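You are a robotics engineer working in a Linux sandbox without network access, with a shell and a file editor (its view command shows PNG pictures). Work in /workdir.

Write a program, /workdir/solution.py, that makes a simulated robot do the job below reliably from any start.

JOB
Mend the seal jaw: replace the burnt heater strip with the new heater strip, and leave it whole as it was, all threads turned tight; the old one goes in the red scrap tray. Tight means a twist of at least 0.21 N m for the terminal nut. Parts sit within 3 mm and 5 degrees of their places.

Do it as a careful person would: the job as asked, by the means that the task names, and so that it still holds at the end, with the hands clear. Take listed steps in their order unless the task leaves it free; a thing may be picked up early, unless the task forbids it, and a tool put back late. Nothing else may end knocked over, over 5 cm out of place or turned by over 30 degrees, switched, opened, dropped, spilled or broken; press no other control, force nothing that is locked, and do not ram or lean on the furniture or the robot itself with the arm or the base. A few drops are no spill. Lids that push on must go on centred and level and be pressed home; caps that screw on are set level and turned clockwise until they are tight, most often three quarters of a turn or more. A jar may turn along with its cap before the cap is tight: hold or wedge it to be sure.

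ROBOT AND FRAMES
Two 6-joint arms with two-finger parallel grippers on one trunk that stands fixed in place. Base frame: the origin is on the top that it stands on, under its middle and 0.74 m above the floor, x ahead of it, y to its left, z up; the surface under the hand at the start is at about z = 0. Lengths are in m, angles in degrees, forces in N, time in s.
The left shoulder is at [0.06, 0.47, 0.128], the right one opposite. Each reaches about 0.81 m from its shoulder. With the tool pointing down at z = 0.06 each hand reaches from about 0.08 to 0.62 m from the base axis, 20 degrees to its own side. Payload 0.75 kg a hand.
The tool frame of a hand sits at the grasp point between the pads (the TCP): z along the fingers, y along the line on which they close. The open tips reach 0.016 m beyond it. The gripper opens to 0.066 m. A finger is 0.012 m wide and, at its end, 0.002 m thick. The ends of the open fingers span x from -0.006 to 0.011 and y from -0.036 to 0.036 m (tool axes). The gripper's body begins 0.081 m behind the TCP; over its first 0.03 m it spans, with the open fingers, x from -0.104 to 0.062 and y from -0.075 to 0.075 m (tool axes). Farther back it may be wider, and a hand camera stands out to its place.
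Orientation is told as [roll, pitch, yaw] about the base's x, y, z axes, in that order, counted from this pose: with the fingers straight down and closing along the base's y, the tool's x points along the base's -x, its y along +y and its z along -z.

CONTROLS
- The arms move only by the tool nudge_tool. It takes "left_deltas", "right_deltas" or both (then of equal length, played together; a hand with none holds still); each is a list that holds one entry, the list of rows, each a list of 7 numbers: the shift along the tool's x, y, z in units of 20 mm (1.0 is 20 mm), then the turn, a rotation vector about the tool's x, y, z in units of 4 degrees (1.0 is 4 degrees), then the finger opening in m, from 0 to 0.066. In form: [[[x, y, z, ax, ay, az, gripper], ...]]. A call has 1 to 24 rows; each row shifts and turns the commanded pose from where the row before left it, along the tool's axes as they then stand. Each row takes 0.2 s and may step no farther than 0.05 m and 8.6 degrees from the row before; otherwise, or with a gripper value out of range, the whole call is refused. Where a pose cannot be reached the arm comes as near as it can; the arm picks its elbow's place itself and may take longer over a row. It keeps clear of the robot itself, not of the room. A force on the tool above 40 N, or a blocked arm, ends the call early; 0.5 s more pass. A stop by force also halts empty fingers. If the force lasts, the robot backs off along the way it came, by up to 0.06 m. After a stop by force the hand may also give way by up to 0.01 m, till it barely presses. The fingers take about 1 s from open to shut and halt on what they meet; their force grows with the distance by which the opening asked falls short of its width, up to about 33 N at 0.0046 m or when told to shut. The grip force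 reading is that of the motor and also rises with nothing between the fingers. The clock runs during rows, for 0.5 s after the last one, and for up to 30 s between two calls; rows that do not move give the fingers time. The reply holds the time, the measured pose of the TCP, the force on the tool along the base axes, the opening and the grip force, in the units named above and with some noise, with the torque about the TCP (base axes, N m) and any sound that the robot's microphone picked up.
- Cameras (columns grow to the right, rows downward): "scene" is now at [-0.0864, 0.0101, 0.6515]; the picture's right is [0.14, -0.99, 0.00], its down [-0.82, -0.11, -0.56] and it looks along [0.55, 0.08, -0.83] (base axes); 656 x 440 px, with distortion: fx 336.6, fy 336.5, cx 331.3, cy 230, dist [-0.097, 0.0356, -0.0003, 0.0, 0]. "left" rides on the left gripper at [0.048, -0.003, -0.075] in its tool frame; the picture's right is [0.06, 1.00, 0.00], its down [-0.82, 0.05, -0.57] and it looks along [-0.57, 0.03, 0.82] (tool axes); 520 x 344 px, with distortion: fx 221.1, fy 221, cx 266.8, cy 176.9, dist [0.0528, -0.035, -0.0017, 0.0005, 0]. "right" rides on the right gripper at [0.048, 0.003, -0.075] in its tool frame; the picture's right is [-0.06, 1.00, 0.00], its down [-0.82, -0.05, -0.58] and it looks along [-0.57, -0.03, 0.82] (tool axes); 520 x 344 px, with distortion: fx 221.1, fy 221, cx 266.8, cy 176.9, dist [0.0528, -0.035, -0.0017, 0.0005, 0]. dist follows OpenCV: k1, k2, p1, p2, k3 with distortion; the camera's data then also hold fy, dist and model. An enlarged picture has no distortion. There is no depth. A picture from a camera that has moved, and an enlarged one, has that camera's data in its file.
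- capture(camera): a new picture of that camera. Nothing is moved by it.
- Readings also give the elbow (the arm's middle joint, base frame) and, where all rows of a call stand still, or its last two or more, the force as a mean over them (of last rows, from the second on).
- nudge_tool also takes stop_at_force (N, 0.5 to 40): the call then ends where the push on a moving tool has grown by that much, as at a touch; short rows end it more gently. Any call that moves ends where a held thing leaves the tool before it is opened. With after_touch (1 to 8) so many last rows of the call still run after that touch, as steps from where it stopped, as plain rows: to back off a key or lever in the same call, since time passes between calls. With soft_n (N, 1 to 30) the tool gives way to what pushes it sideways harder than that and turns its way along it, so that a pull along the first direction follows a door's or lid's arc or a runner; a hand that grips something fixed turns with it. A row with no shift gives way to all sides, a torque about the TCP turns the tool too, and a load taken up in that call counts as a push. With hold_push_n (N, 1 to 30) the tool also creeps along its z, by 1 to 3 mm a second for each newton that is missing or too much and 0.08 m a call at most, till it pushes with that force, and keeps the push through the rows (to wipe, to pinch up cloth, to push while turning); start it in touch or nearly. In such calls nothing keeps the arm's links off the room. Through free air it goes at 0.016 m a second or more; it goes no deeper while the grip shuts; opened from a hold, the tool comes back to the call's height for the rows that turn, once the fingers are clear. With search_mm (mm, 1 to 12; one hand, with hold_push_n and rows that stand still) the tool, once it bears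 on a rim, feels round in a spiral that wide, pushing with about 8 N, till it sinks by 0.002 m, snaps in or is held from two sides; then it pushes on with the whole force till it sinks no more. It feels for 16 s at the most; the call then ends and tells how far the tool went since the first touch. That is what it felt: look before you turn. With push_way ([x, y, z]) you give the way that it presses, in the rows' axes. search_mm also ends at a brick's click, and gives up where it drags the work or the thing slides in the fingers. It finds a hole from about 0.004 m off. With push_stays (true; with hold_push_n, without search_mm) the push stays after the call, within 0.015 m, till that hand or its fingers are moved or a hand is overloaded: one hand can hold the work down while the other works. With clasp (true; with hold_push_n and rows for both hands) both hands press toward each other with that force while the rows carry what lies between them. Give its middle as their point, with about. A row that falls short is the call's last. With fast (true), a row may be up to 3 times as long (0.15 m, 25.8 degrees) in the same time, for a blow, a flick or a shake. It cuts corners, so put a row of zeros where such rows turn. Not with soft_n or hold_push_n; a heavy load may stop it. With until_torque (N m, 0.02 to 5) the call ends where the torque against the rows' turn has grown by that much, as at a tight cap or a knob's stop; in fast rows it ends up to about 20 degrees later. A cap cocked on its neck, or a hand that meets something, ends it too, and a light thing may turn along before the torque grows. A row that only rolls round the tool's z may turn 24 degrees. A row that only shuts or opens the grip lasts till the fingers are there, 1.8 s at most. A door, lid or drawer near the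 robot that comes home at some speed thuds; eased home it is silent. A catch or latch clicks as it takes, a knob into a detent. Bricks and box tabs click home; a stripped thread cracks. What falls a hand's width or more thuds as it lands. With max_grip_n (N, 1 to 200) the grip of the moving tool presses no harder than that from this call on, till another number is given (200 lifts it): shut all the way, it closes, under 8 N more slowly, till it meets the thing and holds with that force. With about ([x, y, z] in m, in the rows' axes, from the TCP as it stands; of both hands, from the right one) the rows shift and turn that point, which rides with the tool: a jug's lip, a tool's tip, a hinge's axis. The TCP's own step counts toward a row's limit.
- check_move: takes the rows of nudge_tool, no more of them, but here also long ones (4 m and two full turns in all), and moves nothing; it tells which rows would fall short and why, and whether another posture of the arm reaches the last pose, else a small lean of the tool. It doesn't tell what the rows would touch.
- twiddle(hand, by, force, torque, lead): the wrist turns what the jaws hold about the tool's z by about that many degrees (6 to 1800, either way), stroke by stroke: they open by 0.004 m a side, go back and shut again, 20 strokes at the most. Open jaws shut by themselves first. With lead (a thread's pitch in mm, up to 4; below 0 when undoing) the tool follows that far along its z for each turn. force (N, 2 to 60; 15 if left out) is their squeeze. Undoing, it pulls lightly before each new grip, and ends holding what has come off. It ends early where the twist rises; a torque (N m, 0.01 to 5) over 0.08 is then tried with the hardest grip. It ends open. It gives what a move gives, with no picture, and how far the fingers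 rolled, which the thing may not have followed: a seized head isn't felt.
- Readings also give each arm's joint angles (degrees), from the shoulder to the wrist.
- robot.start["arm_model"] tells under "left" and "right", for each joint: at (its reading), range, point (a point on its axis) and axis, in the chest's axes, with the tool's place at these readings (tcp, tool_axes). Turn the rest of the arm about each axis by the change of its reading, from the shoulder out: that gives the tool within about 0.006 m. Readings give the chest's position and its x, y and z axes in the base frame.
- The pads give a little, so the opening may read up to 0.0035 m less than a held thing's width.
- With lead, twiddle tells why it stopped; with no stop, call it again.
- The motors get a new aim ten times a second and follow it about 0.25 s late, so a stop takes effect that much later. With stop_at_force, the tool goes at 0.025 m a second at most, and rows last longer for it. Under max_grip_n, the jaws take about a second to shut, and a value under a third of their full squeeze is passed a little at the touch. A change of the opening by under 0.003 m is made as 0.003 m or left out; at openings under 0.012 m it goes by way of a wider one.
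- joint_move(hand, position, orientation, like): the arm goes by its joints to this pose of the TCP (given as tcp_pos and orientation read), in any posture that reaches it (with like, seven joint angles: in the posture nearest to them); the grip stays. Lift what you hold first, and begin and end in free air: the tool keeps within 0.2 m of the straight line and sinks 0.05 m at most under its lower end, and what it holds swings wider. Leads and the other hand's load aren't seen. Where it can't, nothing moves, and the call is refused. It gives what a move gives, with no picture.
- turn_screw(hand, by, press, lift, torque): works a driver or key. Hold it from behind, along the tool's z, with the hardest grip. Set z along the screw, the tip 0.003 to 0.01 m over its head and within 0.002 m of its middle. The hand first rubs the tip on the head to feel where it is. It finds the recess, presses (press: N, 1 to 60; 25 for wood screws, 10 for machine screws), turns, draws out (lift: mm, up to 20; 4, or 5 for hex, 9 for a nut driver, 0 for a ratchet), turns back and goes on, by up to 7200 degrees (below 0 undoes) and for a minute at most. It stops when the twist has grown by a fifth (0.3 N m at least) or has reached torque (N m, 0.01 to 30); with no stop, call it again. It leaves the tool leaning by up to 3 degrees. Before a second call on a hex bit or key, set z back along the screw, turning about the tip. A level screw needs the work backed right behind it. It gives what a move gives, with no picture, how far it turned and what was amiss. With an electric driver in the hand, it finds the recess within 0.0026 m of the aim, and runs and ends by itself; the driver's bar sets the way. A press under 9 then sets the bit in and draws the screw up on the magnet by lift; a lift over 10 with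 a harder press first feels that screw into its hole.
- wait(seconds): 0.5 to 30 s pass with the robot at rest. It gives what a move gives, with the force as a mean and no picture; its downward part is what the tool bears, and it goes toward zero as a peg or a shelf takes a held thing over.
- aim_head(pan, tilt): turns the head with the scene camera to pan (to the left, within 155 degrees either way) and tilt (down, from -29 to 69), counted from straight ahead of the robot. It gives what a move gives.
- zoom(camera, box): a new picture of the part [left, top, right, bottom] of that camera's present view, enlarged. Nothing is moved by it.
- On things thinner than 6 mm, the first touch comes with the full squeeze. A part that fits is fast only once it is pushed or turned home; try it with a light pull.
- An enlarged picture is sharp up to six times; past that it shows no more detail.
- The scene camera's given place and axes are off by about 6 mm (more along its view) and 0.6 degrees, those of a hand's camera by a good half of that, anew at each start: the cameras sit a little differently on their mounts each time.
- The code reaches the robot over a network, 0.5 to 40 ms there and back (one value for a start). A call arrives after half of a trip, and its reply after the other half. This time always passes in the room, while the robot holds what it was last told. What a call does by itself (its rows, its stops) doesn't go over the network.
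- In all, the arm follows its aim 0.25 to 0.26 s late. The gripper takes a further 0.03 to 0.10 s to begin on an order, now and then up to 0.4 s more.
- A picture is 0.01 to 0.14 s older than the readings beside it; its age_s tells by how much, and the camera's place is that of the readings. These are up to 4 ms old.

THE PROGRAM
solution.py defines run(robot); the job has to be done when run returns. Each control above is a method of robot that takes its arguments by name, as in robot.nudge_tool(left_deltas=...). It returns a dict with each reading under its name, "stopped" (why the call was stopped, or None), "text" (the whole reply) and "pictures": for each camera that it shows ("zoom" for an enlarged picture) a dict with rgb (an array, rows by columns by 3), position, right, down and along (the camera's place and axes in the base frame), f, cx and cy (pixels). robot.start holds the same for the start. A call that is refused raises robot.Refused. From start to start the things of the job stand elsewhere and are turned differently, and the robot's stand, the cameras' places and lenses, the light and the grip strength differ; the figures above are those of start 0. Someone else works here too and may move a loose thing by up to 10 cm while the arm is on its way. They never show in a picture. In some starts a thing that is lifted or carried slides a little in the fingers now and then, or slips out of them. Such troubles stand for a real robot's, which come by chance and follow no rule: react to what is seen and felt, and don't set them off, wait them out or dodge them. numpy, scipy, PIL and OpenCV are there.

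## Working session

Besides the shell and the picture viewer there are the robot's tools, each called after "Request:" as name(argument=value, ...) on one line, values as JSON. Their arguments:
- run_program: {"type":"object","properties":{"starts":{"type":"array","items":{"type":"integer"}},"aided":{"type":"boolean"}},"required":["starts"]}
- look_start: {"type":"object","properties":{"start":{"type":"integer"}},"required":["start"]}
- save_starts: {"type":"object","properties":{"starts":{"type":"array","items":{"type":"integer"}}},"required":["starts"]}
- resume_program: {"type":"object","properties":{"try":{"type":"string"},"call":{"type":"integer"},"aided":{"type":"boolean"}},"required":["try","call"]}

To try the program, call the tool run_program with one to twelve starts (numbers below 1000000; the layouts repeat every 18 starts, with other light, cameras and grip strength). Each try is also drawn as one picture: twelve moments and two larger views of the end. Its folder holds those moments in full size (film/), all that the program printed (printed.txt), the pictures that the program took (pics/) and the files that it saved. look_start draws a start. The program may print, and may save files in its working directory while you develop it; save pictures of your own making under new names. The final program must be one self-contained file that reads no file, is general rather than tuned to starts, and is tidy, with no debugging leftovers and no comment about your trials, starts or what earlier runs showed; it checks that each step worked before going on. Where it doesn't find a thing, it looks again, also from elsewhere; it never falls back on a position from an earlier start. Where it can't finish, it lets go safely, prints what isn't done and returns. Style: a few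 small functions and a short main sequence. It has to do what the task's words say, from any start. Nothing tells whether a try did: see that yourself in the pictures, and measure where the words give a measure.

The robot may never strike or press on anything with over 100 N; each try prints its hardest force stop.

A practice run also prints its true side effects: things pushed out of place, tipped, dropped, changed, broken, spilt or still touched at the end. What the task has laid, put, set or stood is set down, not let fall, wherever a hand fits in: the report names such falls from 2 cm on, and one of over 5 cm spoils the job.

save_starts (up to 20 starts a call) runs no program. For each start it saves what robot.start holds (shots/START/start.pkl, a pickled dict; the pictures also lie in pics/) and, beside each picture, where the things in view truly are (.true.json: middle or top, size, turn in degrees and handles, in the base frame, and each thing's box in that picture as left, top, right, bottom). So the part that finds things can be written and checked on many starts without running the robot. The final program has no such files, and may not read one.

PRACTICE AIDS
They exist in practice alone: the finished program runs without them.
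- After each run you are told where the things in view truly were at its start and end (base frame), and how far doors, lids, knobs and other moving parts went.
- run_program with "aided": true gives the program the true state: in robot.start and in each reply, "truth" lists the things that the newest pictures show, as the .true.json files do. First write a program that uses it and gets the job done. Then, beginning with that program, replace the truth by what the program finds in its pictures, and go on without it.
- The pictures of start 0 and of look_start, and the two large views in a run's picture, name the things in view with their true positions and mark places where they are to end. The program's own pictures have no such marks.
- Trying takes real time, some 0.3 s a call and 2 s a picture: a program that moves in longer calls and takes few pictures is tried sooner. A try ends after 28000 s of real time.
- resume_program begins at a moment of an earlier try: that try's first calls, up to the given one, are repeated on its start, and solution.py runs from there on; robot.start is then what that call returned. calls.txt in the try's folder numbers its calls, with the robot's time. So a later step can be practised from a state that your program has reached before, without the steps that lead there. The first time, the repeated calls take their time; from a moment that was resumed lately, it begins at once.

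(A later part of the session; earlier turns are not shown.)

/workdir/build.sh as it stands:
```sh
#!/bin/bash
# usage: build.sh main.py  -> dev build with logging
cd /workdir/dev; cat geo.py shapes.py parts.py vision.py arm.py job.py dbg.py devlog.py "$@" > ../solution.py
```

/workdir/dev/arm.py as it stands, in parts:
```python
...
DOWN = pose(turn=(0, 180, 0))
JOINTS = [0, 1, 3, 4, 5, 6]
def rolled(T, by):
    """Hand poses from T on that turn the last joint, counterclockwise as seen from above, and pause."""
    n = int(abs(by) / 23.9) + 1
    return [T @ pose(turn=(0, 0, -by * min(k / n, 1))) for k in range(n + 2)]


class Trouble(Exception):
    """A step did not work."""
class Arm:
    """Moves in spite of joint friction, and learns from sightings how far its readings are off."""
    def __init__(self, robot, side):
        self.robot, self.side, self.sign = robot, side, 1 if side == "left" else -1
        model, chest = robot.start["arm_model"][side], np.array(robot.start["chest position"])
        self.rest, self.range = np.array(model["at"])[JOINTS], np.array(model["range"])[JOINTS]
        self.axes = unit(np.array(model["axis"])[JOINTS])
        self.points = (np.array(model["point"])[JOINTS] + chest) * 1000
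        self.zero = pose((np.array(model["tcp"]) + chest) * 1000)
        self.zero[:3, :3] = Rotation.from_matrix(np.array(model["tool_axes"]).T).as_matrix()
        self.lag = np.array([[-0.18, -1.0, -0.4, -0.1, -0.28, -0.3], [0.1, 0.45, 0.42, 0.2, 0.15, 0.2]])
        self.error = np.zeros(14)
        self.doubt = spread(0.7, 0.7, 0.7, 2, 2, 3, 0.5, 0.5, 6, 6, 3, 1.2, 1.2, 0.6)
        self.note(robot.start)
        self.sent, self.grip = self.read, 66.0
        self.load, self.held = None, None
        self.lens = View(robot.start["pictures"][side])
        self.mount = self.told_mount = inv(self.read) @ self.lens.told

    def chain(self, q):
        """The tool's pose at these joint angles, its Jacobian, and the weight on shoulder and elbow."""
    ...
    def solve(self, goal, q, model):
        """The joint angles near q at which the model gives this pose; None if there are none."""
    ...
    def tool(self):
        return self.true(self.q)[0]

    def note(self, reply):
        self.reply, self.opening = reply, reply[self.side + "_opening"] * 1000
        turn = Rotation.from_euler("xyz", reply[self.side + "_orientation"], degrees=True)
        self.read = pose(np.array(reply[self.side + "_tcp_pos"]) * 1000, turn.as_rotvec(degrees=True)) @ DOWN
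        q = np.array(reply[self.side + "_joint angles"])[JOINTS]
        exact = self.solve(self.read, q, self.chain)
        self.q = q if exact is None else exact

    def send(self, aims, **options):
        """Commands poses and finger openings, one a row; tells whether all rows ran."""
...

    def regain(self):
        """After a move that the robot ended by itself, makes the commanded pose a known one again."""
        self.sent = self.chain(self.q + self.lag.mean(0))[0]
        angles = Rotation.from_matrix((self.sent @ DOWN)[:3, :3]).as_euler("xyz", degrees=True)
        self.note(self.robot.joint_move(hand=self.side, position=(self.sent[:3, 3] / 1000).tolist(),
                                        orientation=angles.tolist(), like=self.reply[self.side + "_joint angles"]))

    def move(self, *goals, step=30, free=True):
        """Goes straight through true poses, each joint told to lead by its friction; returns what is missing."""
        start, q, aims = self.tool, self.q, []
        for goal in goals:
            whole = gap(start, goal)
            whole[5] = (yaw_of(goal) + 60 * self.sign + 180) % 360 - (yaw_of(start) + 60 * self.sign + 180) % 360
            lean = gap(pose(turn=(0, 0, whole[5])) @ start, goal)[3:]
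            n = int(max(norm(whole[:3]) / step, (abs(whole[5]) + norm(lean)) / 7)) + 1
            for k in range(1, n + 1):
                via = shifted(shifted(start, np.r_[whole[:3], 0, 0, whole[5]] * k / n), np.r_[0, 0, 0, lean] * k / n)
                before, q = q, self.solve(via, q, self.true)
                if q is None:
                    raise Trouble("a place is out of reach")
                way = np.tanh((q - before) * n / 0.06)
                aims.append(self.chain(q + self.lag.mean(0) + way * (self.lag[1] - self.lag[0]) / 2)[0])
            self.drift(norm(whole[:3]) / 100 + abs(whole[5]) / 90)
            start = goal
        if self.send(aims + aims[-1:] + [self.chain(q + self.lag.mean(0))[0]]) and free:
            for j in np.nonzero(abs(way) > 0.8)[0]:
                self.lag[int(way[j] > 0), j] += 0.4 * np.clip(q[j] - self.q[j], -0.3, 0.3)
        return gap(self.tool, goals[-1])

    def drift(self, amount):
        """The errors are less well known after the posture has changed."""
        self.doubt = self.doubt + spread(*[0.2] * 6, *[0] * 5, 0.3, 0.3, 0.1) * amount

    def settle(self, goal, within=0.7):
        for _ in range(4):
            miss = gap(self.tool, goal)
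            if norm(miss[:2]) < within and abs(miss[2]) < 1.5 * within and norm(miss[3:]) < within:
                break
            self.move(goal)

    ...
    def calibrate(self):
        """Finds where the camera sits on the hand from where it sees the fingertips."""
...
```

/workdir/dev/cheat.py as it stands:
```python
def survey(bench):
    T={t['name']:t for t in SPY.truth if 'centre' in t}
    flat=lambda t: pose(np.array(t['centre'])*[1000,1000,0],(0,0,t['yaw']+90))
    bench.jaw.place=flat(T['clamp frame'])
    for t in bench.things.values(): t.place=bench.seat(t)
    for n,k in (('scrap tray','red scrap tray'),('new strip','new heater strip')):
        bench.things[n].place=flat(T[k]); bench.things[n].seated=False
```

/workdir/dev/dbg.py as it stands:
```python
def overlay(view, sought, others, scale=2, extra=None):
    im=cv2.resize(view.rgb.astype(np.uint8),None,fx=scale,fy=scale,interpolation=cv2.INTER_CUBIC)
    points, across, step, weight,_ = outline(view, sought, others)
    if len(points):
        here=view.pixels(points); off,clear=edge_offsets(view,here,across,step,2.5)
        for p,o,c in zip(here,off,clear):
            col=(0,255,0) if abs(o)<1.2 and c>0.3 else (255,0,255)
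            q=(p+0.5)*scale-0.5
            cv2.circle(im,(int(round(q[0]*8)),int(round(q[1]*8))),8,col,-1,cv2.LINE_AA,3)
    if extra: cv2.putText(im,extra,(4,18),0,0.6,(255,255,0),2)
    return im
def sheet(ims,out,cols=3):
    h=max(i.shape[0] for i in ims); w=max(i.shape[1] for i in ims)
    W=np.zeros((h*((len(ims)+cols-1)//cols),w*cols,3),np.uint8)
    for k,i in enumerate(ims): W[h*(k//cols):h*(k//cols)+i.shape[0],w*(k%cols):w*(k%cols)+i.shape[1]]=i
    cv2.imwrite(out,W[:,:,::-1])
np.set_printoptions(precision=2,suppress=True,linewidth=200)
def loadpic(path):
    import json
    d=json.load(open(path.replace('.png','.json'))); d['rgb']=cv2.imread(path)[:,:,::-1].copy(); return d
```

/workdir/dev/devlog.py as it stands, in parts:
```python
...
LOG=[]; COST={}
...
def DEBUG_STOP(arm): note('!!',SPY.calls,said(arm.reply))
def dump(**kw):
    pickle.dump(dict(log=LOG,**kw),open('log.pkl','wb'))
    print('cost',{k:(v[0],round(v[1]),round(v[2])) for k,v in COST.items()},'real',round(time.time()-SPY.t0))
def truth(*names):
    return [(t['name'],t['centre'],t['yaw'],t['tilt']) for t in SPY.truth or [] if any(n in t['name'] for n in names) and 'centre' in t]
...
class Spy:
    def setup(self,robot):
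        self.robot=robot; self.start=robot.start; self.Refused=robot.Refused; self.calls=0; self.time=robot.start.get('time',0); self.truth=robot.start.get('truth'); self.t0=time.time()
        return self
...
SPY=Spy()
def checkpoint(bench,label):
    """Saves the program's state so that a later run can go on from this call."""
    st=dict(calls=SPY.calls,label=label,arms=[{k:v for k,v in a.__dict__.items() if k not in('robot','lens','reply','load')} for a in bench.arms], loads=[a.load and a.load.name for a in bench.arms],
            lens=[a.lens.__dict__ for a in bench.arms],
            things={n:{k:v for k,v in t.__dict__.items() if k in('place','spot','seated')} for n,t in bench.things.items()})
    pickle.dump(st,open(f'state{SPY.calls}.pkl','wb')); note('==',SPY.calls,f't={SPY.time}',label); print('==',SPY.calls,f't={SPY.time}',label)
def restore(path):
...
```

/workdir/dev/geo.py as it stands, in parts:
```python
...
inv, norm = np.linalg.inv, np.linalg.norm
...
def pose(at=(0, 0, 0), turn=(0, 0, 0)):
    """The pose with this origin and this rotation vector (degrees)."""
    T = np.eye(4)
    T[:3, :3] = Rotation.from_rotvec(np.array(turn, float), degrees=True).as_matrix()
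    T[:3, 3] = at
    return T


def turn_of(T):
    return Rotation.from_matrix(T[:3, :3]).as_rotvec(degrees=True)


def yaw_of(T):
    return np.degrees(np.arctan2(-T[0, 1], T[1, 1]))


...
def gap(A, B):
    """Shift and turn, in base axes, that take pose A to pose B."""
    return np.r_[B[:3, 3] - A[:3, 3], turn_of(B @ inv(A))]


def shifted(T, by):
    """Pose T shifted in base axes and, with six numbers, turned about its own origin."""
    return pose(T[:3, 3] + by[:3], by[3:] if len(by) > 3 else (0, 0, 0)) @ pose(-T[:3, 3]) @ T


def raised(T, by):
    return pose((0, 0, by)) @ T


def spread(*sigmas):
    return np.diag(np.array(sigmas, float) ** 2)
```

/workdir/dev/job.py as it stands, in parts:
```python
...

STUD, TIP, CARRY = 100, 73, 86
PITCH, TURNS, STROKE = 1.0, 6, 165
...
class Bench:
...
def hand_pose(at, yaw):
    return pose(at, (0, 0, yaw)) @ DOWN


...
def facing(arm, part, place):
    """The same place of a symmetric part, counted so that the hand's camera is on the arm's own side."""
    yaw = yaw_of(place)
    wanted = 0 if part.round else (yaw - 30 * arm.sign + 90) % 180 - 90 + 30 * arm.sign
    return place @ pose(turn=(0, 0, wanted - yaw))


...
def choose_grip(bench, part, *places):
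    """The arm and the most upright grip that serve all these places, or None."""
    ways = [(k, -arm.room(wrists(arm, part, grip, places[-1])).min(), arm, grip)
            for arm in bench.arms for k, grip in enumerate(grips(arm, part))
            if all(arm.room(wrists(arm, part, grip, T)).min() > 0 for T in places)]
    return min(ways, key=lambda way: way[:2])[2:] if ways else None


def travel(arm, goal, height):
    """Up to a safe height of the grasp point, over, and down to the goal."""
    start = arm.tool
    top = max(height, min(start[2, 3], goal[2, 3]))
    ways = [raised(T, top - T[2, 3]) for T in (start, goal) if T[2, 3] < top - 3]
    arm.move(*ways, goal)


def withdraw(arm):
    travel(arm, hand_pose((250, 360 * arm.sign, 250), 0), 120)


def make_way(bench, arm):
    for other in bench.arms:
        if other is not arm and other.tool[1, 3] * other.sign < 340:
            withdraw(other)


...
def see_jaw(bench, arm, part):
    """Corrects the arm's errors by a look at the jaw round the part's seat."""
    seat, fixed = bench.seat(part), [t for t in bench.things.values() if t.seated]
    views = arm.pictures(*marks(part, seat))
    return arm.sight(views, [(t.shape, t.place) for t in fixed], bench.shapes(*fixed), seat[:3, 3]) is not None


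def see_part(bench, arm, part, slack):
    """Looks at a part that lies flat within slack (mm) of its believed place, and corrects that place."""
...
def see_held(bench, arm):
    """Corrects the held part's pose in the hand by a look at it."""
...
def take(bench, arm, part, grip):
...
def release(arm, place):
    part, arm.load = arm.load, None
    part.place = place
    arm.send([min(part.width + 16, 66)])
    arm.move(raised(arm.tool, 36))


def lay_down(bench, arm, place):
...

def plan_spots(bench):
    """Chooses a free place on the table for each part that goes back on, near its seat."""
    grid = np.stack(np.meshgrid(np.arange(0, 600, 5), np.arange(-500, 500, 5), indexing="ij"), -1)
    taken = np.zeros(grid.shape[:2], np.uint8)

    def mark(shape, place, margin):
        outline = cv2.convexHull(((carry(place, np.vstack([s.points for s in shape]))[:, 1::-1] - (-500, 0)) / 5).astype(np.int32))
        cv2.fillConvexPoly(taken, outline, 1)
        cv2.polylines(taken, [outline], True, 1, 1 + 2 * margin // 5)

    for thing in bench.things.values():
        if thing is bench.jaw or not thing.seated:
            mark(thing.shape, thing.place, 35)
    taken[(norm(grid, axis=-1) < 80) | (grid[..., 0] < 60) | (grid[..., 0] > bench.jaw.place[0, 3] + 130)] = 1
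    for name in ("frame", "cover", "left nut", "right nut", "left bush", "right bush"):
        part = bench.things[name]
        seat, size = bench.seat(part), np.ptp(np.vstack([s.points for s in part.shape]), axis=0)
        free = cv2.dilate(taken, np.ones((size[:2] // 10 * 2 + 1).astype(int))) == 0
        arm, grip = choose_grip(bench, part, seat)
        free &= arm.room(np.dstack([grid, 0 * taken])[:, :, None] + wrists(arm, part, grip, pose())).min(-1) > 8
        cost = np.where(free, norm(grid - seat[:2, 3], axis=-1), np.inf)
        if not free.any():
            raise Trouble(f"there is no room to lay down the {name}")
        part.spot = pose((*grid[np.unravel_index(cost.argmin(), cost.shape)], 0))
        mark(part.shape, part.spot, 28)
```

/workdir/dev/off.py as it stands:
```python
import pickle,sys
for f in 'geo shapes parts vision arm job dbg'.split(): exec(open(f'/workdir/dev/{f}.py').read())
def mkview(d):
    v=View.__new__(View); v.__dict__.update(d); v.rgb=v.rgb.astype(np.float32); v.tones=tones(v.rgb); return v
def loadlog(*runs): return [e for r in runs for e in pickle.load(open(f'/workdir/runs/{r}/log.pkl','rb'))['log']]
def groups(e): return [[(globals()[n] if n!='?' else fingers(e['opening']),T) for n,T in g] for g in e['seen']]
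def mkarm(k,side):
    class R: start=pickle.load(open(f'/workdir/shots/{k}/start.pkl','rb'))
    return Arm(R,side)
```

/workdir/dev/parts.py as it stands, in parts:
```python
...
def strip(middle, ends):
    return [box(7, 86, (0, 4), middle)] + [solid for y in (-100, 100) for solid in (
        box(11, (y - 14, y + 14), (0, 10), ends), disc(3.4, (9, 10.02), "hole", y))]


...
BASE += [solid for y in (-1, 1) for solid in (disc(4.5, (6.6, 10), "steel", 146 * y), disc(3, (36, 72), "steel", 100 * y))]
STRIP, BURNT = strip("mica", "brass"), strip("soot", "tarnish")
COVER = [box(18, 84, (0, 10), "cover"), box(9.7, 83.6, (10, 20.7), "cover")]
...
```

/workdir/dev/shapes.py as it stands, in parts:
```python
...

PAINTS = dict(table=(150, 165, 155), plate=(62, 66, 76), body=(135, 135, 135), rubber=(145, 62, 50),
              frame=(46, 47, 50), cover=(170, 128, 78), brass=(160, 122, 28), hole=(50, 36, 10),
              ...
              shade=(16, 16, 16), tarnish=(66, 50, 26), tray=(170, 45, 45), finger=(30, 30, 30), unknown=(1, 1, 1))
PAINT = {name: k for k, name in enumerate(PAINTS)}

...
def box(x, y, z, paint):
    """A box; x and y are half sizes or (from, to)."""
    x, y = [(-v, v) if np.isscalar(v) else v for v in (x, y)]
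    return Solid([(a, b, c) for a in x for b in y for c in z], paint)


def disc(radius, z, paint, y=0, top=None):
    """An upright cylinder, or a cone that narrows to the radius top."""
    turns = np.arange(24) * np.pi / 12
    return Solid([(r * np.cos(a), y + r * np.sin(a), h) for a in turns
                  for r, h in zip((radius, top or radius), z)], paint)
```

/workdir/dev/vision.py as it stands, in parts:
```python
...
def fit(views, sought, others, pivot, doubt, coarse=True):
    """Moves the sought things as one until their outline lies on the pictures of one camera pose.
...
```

View /workdir/pics/m.png

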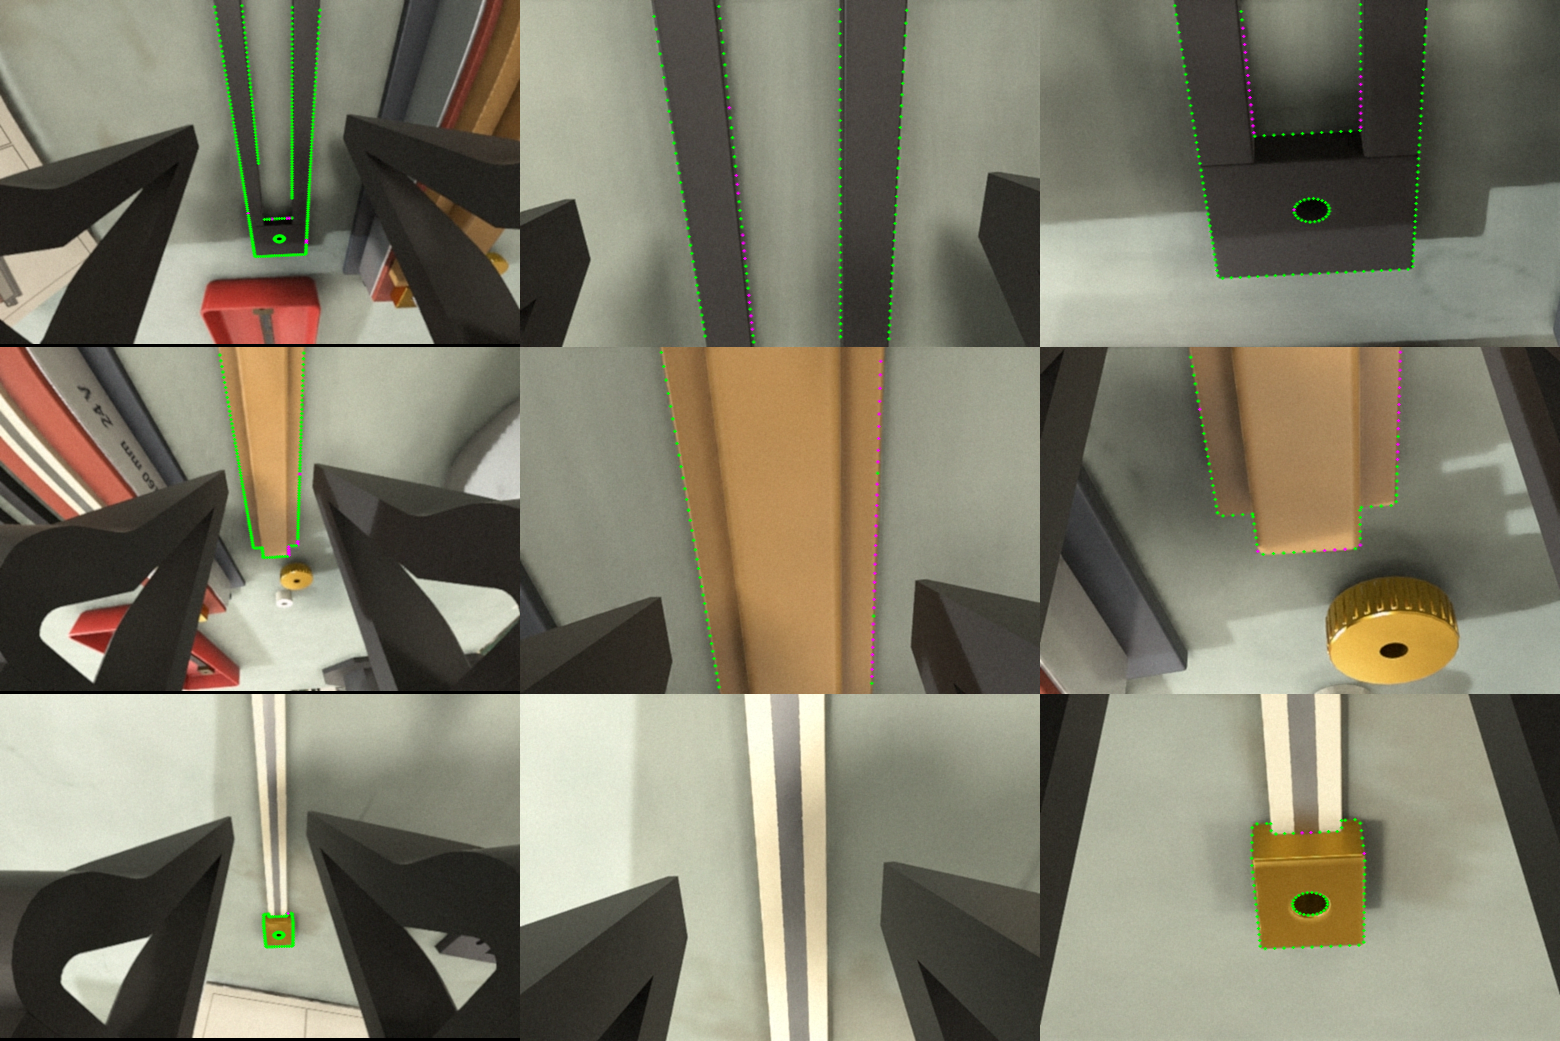

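```bash
cd /workdir/dev; python3 - <<'E'
s=open('shapes.py').read()
a=s.index('PAINTS = dict'); b=s.index('PAINT = {')
s=s[:a]+'''PAINTS = dict(table=(140, 150, 138), plate=(62, 66, 76), body=(135, 135, 135), rubber=(145, 62, 50),
              frame=(52, 51, 53), shade=(16, 16, 16), ridge=(185, 140, 85), flange=(130, 96, 58),
              brass=(160, 122, 28), hole=(50, 36, 10), ceramic=(205, 200, 185), steel=(165, 165, 170),
              mica=(235, 222, 190), ribbon=(130, 128, 128), soot=(58, 54, 50), tarnish=(66, 50, 26),
              tray=(170, 45, 45), finger=(30, 30, 30), unknown=(1, 1, 1))
'''+s[b:]
open('shapes.py','w').write(s)
s=open('parts.py').read()
a=s.index('STRIP, BURNT'); b=s.index('BUSH =')
s=s[:a]+'''STRIP, BURNT = strip("mica", "brass") + [box(2.8, 86, (3, 3.9), "ribbon")], strip("soot", "tarnish")
COVER = [box(18, 83.9, (0, 10), "flange"), box(9.9, 83.7, (10, 20.8), "flange"), box(9.7, 83.6, (20, 21), "ridge")]
FRAME = [box(x, 85, (0, 8), "frame") for x in ((-22, -11), (11, 22))]
FRAME += [solid for y in (-1, 1) for solid in (box(22, (85 * y, 122 * y), (0, 8), "frame"), disc(3.8, (7, 8.02), "shade", 100 * y))]
'''+s[b:]
s=s.replace('box(7, 86, (0, 4), middle)','box(7, 86, (0, 3.8), middle)').replace('disc(3.4, (9, 10.02)','disc(3.6, (9, 10.02)')
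open('parts.py','w').write(s)
s=open('arm.py').read()
s=s.replace("        if self.send(aims + aims[-1:] + [self.chain(q + self.lag.mean(0))[0]]) and free:\n","        q0, cmd = self.q, q + self.lag.mean(0) + way * (self.lag[1] - self.lag[0]) / 2\n        ran = self.send(aims + aims[-1:] + [self.chain(q + self.lag.mean(0))[0]])\n        DEBUG_MOVE(self, q0, before, q, cmd, ran and free)\n        if ran and free:\n")
open('arm.py','w').write(s)
s=open('devlog.py').read()
s=s.replace("def dump(**kw):\n    pickle.dump(dict(log=LOG,","MOVES=[]\ndef DEBUG_MOVE(arm,q0,before,q,cmd,free): MOVES.append(dict(call=SPY.calls,side=arm.side,q0=q0,before=before,goal=q,cmd=cmd,got=arm.q,free=free,load=arm.load and arm.load.name))\ndef dump(**kw):\n    pickle.dump(dict(log=LOG,moves=MOVES,")
open('devlog.py','w').write(s)
E
cat > b5.py <<'E'
exec(open('/workdir/dev/off.py').read())
out=[]
for r in (2.5,2.8,3.1):
  STRIP[-1]=box(r,86,(3,3.9),'ribbon'); sh=[]
  for e in loadlog('012_start4'):
    if e['seen'][0][0][0]!='STRIP': continue
    s,o=groups(e); sh.append(fit([mkview(v) for v in e['views']],s,o,e['pivot'],spread(3,3,2,1,1,2))[1])
  print(r,np.array(sh))
E
python3 b5.py
cat > e6.py <<'E'
def run(robot):
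    robot=SPY.setup(robot); bench=restore('/workdir/runs/012_start4/state298.pkl'); T=bench.things; L,R=bench.arms
    rng=np.random.default_rng(0)
    def play(a,c,n):
        G=hand_pose(c,-90*a.sign); travel(a,G,125)
        for k in range(n):
            if k%2: a.move(a.goal)
            else:
                s=rng.choice([1,3,10]); a.goal=shifted(G,np.r_[rng.normal(size=3)*s,rng.normal(size=3)*s*.1]); a.move(a.goal)
    try:
        play(R,(250,-50,125),16); play(R,(250,-300,110),10); play(R,(300,20,110),10)
        lay_down(bench,R,T['frame'].spot); R.lag=np.array([[-0.18, -1.0, -0.4, -0.1, -0.28, -0.3], [0.1, 0.45, 0.42, 0.2, 0.15, 0.2]])
        play(R,(250,-50,125),16); play(R,(250,-300,110),10); play(R,(300,20,110),10); withdraw(R)
        play(L,(250,-50,125),10); play(L,(250,150,110),10)
    except Trouble as e: print(e)
    finally:
        dump()
E
cd ..; ./build.sh cheat.py e6.py
```

```text
2.5 [0.99 0.99 0.96 0.65 0.95]
2.8 [0.77 0.82 0.78 0.55 0.81]
3.1 [0.64 0.56 0.6  0.44 0.59]
```

Request:
resume_program(try="012_start4", call=298)

```text
start 4: the program ran to its end; ended at 558 s after 108 calls; force stops 0; side effects: none; picture: runs/013_start4/film.png
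truly, at the start (base frame, m): new heater strip middle [0.311, -0.311, 0.005], turned -165.0 degrees; seal cover middle [0.25, -0.05, 0.047], turned -90.0 degrees; clamp frame middle [0.25, -0.05, 0.05], turned -90.0 degrees; terminal nut middle [0.25, 0.05, 0.073], turned -90.0 degrees; terminal nut middle [0.25, -0.15, 0.073], turned -90.0 degrees; red scrap tray top [0.36, 0.23, 0.004], turned -90.0 degrees; red scrap tray middle [0.36, 0.23, 0.015], turned -90.0 degrees; leaflet middle [0.58, -0.176, 0.133], turned -93.0 degrees
truly, at the end (base frame, m): new heater strip middle [0.251, -0.051, 0.041], turned -90.0 degrees; seal cover middle [0.251, -0.051, 0.047], turned -90.0 degrees; clamp frame middle [0.348, -0.076, 0.004], turned -90.0 degrees; ceramic bush middle [0.181, 0.12, 0.006], turned -90.0 degrees; ceramic bush middle [0.306, -0.234, 0.006], turned -90.0 degrees; terminal nut middle [0.162, 0.075, 0.008], turned -88.0 degrees; terminal nut middle [0.161, -0.181, 0.008], turned 87.0 degrees; burnt heater strip middle [0.365, 0.226, 0.009], turned -90.0 degrees; red scrap tray middle [0.366, 0.229, 0.015], turned -90.0 degrees; leaflet middle [0.58, -0.176, 0.133], turned -93.0 degrees
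cost {'nudge_tool': (105, 192, 142), 'capture': (1, 1, 0), 'zoom': (2, 1, 0)} real 196
```

```bash
cd /workdir/dev; sed -i 's/box(2.8, 86, (3, 3.9), "ribbon")/box(2.5, 86, (3, 3.9), "ribbon")/' parts.py; cat > b6.py <<'E'
exec(open('/workdir/dev/off.py').read())
M=pickle.load(open(f'/workdir/runs/{sys.argv[1]}/log.pkl','rb'))['moves']
W=np.full((900,1500,3),255,np.uint8)
A={s:mkarm(4,s) for s in('left','right')}
for j in range(6):
    ox,oy=(j%3)*500,(j//3)*450
    for v in np.arange(-2,1.01,.25):
        y=int(oy+150-v*140); cv2.line(W,(ox,y),(ox+490,y),(220,220,220) if v else (0,0,0)); cv2.putText(W,f'{v}',(ox,y),0,.35,(0,0,0))
    for k,m in enumerate(M):
        if not m['free']: continue
        d=m['got'][j]-m['q0'][j]; lead=m['cmd'][j]-m['got'][j]
        c=(170,170,170) if abs(d)<0.03 else (255,0,0) if d>0 else (0,0,255)
        cv2.circle(W,(int(ox+30+k*460/len(M)),int(oy+150-lead*140)),3 if abs(d)>.5 else 2,c,-1 if abs(d)>.5 else 1)
    cv2.putText(W,f'J{j+1}',(ox+200,oy+20),0,.6,(0,0,0))
cv2.imwrite('/workdir/pics/m.png',W[:,:,::-1])
E
python3 b6.py 013_start4
```

```text
(no output)
```

View /workdir/pics/m.png

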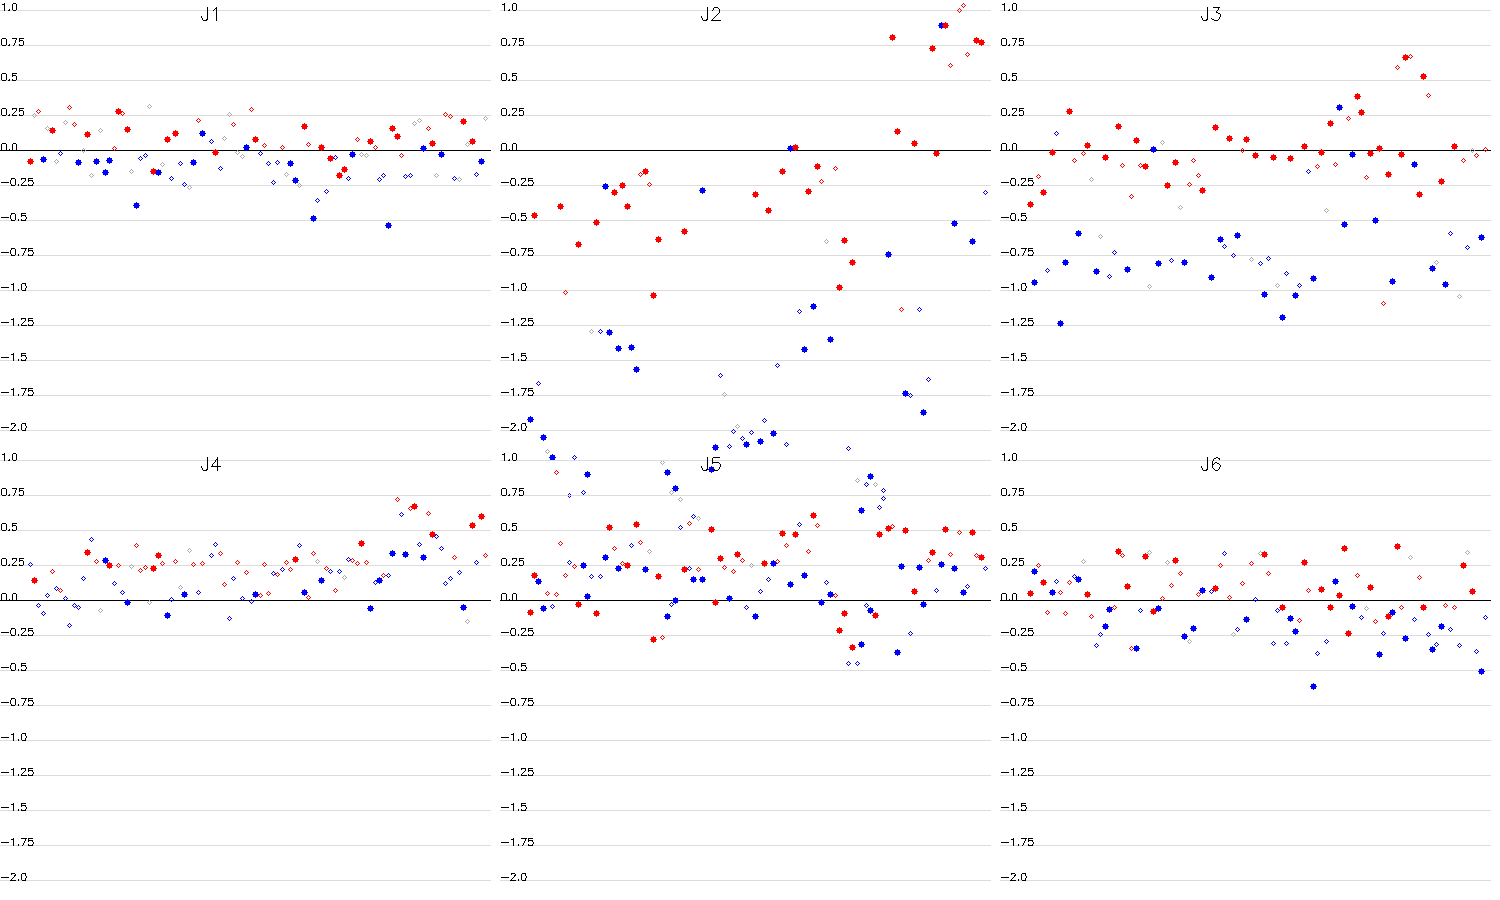

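```bash
cd /workdir/dev; cat > e7.py <<'E'
def run(robot):
    robot=SPY.setup(robot); L,R=Arm(robot,'left'),Arm(robot,'right')
    withdraw(L); travel(R,hand_pose((250,-50,135),90),135)
    q=R.solve(R.sent,R.q,R.chain); st=np.array([.04,.12,.08,.05,.06,.06]); D=[]
    def go(c,n=1):
        R.send([R.chain(c)[0]]*n); D.append((c,R.q,np.array(R.reply['right_joint angles'])[JOINTS],R.reply['time']))
    for k in list(range(1,19))+[18]*3+list(range(17,-19,-1))+[-18]*3+list(range(-17,10)): go(q+st*k)
    for k in (0,)*3+(15,0,15,0,-15,0,-15,0,25,0,0,-25,0,0): go(q+st*k,2)
    pickle.dump(D,open('stairs.pkl','wb'))
E
cd ..; ./build.sh cheat.py e7.py
cat > dev/b7.py <<'E'
exec(open('/workdir/dev/off.py').read())
D=pickle.load(open(f'/workdir/runs/{sys.argv[1]}/stairs.pkl','rb'))
C=np.array([d[0] for d in D]); Q=np.array([d[1] for d in D]); Q=Q-C[0]; C=C-C[0]
W=np.full((700,1500,3),255,np.uint8)
for j in range(6):
    ox,oy=(j%3)*500,(j//3)*350; s=160/abs(C[:,j]).max()
    for k in range(len(D)):
        for v,c in((C,(0,0,0)),(Q,(255,0,0))): cv2.circle(W,(int(ox+10+k*480/len(D)),int(oy+175-v[k,j]*s)),2,c,-1)
    cv2.putText(W,f'J{j+1} +-{abs(C[:,j]).max():.2f}',(ox+200,oy+20),0,.6,(0,0,0))
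cv2.imwrite('/workdir/pics/m.png',W[:,:,::-1])
E
```

```text
(no output)
```

Request:
run_program(starts=[4], aided=true)

```text
start 4: the program ran to its end; ended at 86 s after 106 calls; force stops 0; side effects: none; picture: runs/014_start4/film.png
truly, at the start (base frame, m): new heater strip middle [0.311, -0.311, 0.005], turned -165.0 degrees; seal cover middle [0.25, -0.05, 0.047], turned -90.0 degrees; clamp frame middle [0.25, -0.05, 0.05], turned -90.0 degrees; terminal nut middle [0.25, 0.05, 0.073], turned -90.0 degrees; terminal nut middle [0.25, -0.15, 0.073], turned -90.0 degrees; red scrap tray top [0.36, 0.23, 0.004], turned -90.0 degrees; red scrap tray middle [0.36, 0.23, 0.015], turned -90.0 degrees; leaflet middle [0.58, -0.176, 0.133], turned -93.0 degrees
truly, at the end (base frame, m): new heater strip middle [0.311, -0.311, 0.005], turned -165.0 degrees; seal cover middle [0.25, -0.05, 0.047], turned -90.0 degrees; clamp frame middle [0.25, -0.05, 0.05], turned -90.0 degrees; ceramic bush middle [0.25, 0.05, 0.06], turned -90.0 degrees; terminal nut middle [0.25, 0.05, 0.073], turned -90.0 degrees; terminal nut middle [0.25, -0.15, 0.073], turned -90.0 degrees; red scrap tray top [0.36, 0.23, 0.004], turned -90.0 degrees; red scrap tray middle [0.36, 0.23, 0.015], turned -90.0 degrees; leaflet middle [0.58, -0.176, 0.133], turned -93.0 degrees
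```

```bash
cd /workdir/dev; python3 b7.py 014_start4
```

```text
(no output)
```

View /workdir/pics/m.png

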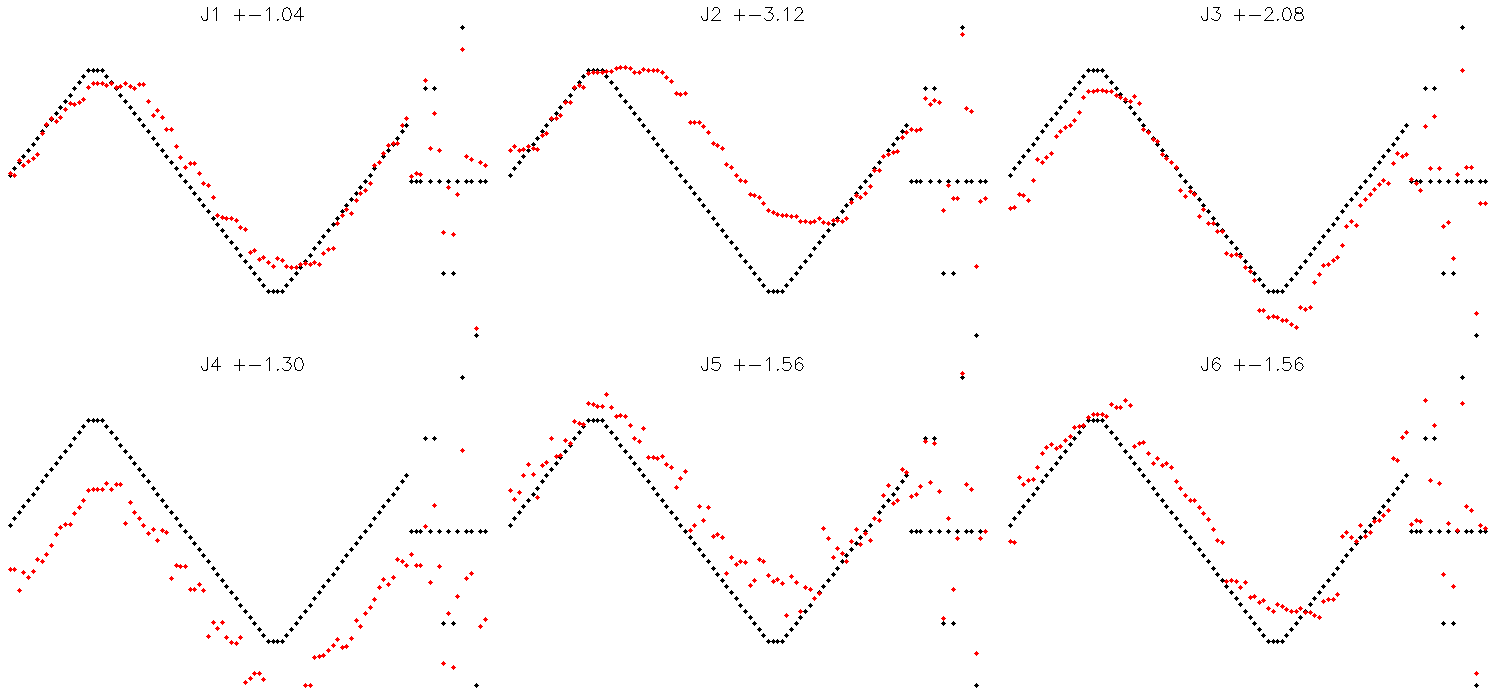

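```bash
cd /workdir/dev
python3 - <<'E'
s=open('arm.py').read()
s=s.replace("self.lag = np.array([[-0.18, -1.0, -0.4, -0.1, -0.28, -0.3], [0.1, 0.45, 0.42, 0.2, 0.15, 0.2]])","self.lag = np.array([[-0.12, -2.0, -0.8, 0.0, -0.1, -0.18], [0.12, -0.4, 0.0, 0.28, 0.25, 0.18]])")
a=s.index("    def regain(self"); b=s.index("    def drift(")
s=s[:a]+'''    def aim(self, q, way=0.0):
        """The pose to command so that the joints, moving that way (-1 to 1 each), come to rest at q."""
        lag = self.lag * [1, 0.3 + 0.7 * abs(self.chain(q)[2][0]), 1, 1, 1, 1]
        return self.chain(q + lag.mean(0) + way * (lag[1] - lag[0]) / 2)[0]

    def regain(self):
        """After a move that the robot ended by itself, makes the commanded pose a known one again."""
        self.sent = self.aim(self.q)
        angles = Rotation.from_matrix((self.sent @ DOWN)[:3, :3]).as_euler("xyz", degrees=True)
        self.note(self.robot.joint_move(hand=self.side, position=(self.sent[:3, 3] / 1000).tolist(),
                                        orientation=angles.tolist(), like=self.reply[self.side + "_joint angles"]))

    def line(self, start, goal, step, ease):
        """Poses along a straight line, turning the way that keeps the last joint in its range."""
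        shift = goal[:3, 3] - start[:3, 3]
        yaw = np.diff([(yaw_of(T) + 60 * self.sign + 180) % 360 for T in (start, goal)])[0]
        lean = gap(pose(turn=(0, 0, yaw)) @ start, goal)[3:]
        n = int(max(norm(shift) / step, (abs(yaw) + norm(lean)) / 6.5)) + 1
        parts = list(np.arange(1, n) / n) + [1 - 0.3 / n] * ease + [1]
        self.drift(norm(shift) / 100 + abs(yaw) / 90)
        return [shifted(shifted(start, np.r_[shift, 0, 0, yaw] * k), np.r_[0, 0, 0, lean] * k) for k in parts]

    def move(self, *goals, step=30, free=True):
        """Goes straight through true poses, each joint told to lead by its friction; returns what is missing."""
        q, aims = self.q, []
        for start, goal in zip((self.tool,) + goals, goals):
            first = q
            for via in self.line(start, goal, step, goal is goals[-1]):
                before, q = q, self.solve(via, q, self.true)
                if q is None:
                    raise Trouble("a place is out of reach")
                way = np.tanh((q - before) / (norm(q - before) + 1e-9) * norm(q - first) / 0.06)
                aims.append(self.aim(q, way))
        q0 = self.q
        ran = self.send(aims + aims[-1:] + [self.aim(q)])
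        DEBUG_MOVE(self, q0, before, q, self.solve(aims[-1], q, self.chain), ran and free)
        if ran and free:
            short = 0.25 * np.clip(q - self.q, -0.6, 0.6) * (abs(way) > 0.8)
            self.lag = self.lag + short * np.where([way < 0, way > 0], 1, 0.4)
        return gap(self.tool, goals[-1])

'''+s[b:]
open('arm.py','w').write(s)
s=open('job.py').read()
s=s.replace("STUD, TIP, CARRY = 100, 73, 86","STUD, TIP, CARRY = 100, 74, 88")
a=s.index("def plan_spots")
s=s[:a]+'''def feel_down(arm, goal, within):
    """Lowers the held part to a hand pose; where it rests on a rim, circles until it slips in."""
    press = raised(goal, -4)
    arm.move(press, step=3, free=False)
    for radius in (1.5, 3, 4.5):
        note("   feel", gap(goal, arm.tool))
        if arm.tool[2, 3] - goal[2, 3] < within:
            return True
        turns = np.linspace(0, 1, 21)
        size = np.minimum(radius - 1.5 + 6 * turns, radius)
        ring = np.c_[size * np.cos(turns * 7), size * np.sin(turns * 7), 0 * turns]
        arm.move(*[shifted(press, by) for by in ring], free=False)
        arm.move(press, free=False)
    note("   feel", gap(goal, arm.tool))
    return arm.tool[2, 3] - goal[2, 3] < within


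def line_up(bench, arm, lesson):
    """Brings the held part over its seat; returns the hand pose that seats it."""
    part, seat = arm.load, bench.seat(arm.load)
    arm.error, arm.doubt = lesson
    travel(arm, raised(seat @ inv(arm.held), CARRY - seat[2, 3]), CARRY + part.hold)
    if part.round and arm.sign > 0 and "nut" in part.name:
        arm.send(rolled(arm.sent, STROKE))
        seat = seat @ pose(turn=(0, 0, STROKE))
    see_held(bench, arm)
    see_jaw(bench, arm, part)
    note("held", arm.held[:3, 3], turn_of(arm.held @ DOWN))
    return seat @ inv(arm.held)


def fit_on(bench, arm, lesson):
    part, seat = arm.load, bench.seat(arm.load)
    goal = line_up(bench, arm, lesson)
    rim = 10 if part.name == "cover" else TIP - seat[2, 3]
    arm.settle(raised(goal, rim + 5), 0.6)
    note("above", gap(raised(goal, rim + 5), arm.tool))
    if not (feel_down(arm, raised(goal, rim - 5), 2) and feel_down(arm, goal, 2)):
        raise Trouble("blocked")
    part.seated = True
    release(arm, seat)
    see_part(bench, arm, part, 1.5)
    note("seated", gap(seat, part.place))


'''+s[a:]
open('job.py','w').write(s)
E
cat > e8.py <<'E'
def run(robot):
    robot=SPY.setup(robot)
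    bench=Bench(robot,[Arm(robot,'left'),Arm(robot,'right')]); T=bench.things
    try:
        survey(bench); plan_spots(bench)
        for a in bench.arms: a.regain(); withdraw(a); note(a.calibrate(),a.mount[:3,3])
        for n in ('left nut','left bush','right nut','right bush','frame','cover','burnt strip'):
            p=T[n]; spot=raised(T['scrap tray'].place,4) if 'burnt' in n else p.spot
            a,g=choose_grip(bench,p,spot,p.place); note(n,a.side,turn_of(g@DOWN))
            (unscrew if 'nut' in n else take)(bench,a,p,g)
            lay_down(bench,a,spot); note(p.place[:3,3],truth(n.split()[-1]))
            checkpoint(bench,n+' parked')
        for n in ('new strip','cover','frame','right bush','left bush'):
            p=T[n]; seat=bench.seat(p); a,g=choose_grip(bench,p,p.place,seat); note(n,a.side,turn_of(g@DOWN))
            make_way(bench,a); a.grip=p.width+16; travel(a,raised(seat@g,30),112); see_jaw(bench,a,p); lesson=(a.error.copy(),a.doubt.copy())
            if n=='new strip':
                travel(a,raised(facing(a,p,p.place)@g,60),112); robot.capture(camera='scene'); c=truth('new')[0]; note(c); p.place=pose((c[1][0]*1000,c[1][1]*1000,0),(0,0,c[2]+90))
            take(bench,a,p,g); a.lesson=lesson; checkpoint(bench,n+' held')
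            fit_on(bench,a,lesson); note(truth(n.split()[-1])); checkpoint(bench,n+' on')
    except Trouble as e: print(e)
    finally:
        dump()
E
cd ..; ./build.sh cheat.py e8.py
```

```text
(no output)
```

Request:
run_program(starts=[4], aided=true)

```text
start 4: the program ran to its end; ended at 516 s after 360 calls; force stops 0; side effects: none; picture: runs/015_start4/film.png
truly, at the start (base frame, m): new heater strip middle [0.311, -0.311, 0.005], turned -165.0 degrees; seal cover middle [0.25, -0.05, 0.047], turned -90.0 degrees; clamp frame middle [0.25, -0.05, 0.05], turned -90.0 degrees; terminal nut middle [0.25, 0.05, 0.073], turned -90.0 degrees; terminal nut middle [0.25, -0.15, 0.073], turned -90.0 degrees; red scrap tray top [0.36, 0.23, 0.004], turned -90.0 degrees; red scrap tray middle [0.36, 0.23, 0.015], turned -90.0 degrees; leaflet middle [0.58, -0.176, 0.133], turned -93.0 degrees
truly, at the end (base frame, m): seal cover middle [0.251, -0.05, 0.047], turned -90.0 degrees; clamp frame middle [0.25, -0.051, 0.05], turned -90.0 degrees; ceramic bush middle [0.25, 0.049, 0.06], turned -89.0 degrees; ceramic bush middle [0.25, -0.149, 0.06], turned -91.0 degrees; terminal nut middle [0.165, 0.094, 0.008], turned -110.0 degrees; terminal nut middle [0.176, -0.223, 0.008], turned 22.0 degrees; burnt heater strip middle [0.361, 0.229, 0.009], turned -90.0 degrees; red scrap tray top [0.36, 0.23, 0.004], turned -90.0 degrees; red scrap tray middle [0.36, 0.23, 0.015], turned -90.0 degrees; leaflet middle [0.58, -0.176, 0.133], turned -93.0 degrees
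== 41 t=101.8 left nut parked
== 60 t=122.0 left bush parked
== 92 t=216.4 right nut parked
== 109 t=234.8 right bush parked
== 131 t=255.4 frame parked
== 153 t=275.1 cover parked
== 177 t=304.1 burnt strip parked
== 198 t=327.5 new strip held
== 216 t=346.7 new strip on
== 235 t=360.5 cover held
== 253 t=376.2 cover on
== 271 t=389.4 frame held
== 292 t=423.3 frame on
== 308 t=438.7 right bush held
== 323 t=459.3 right bush on
== 339 t=479.7 left bush held
== 360 t=516.4 left bush on
cost {'joint_move': (2, 2, 2), 'nudge_tool': (194, 764, 515), 'capture': (66, 68, 0), 'zoom': (98, 62, 0)} real 937
```

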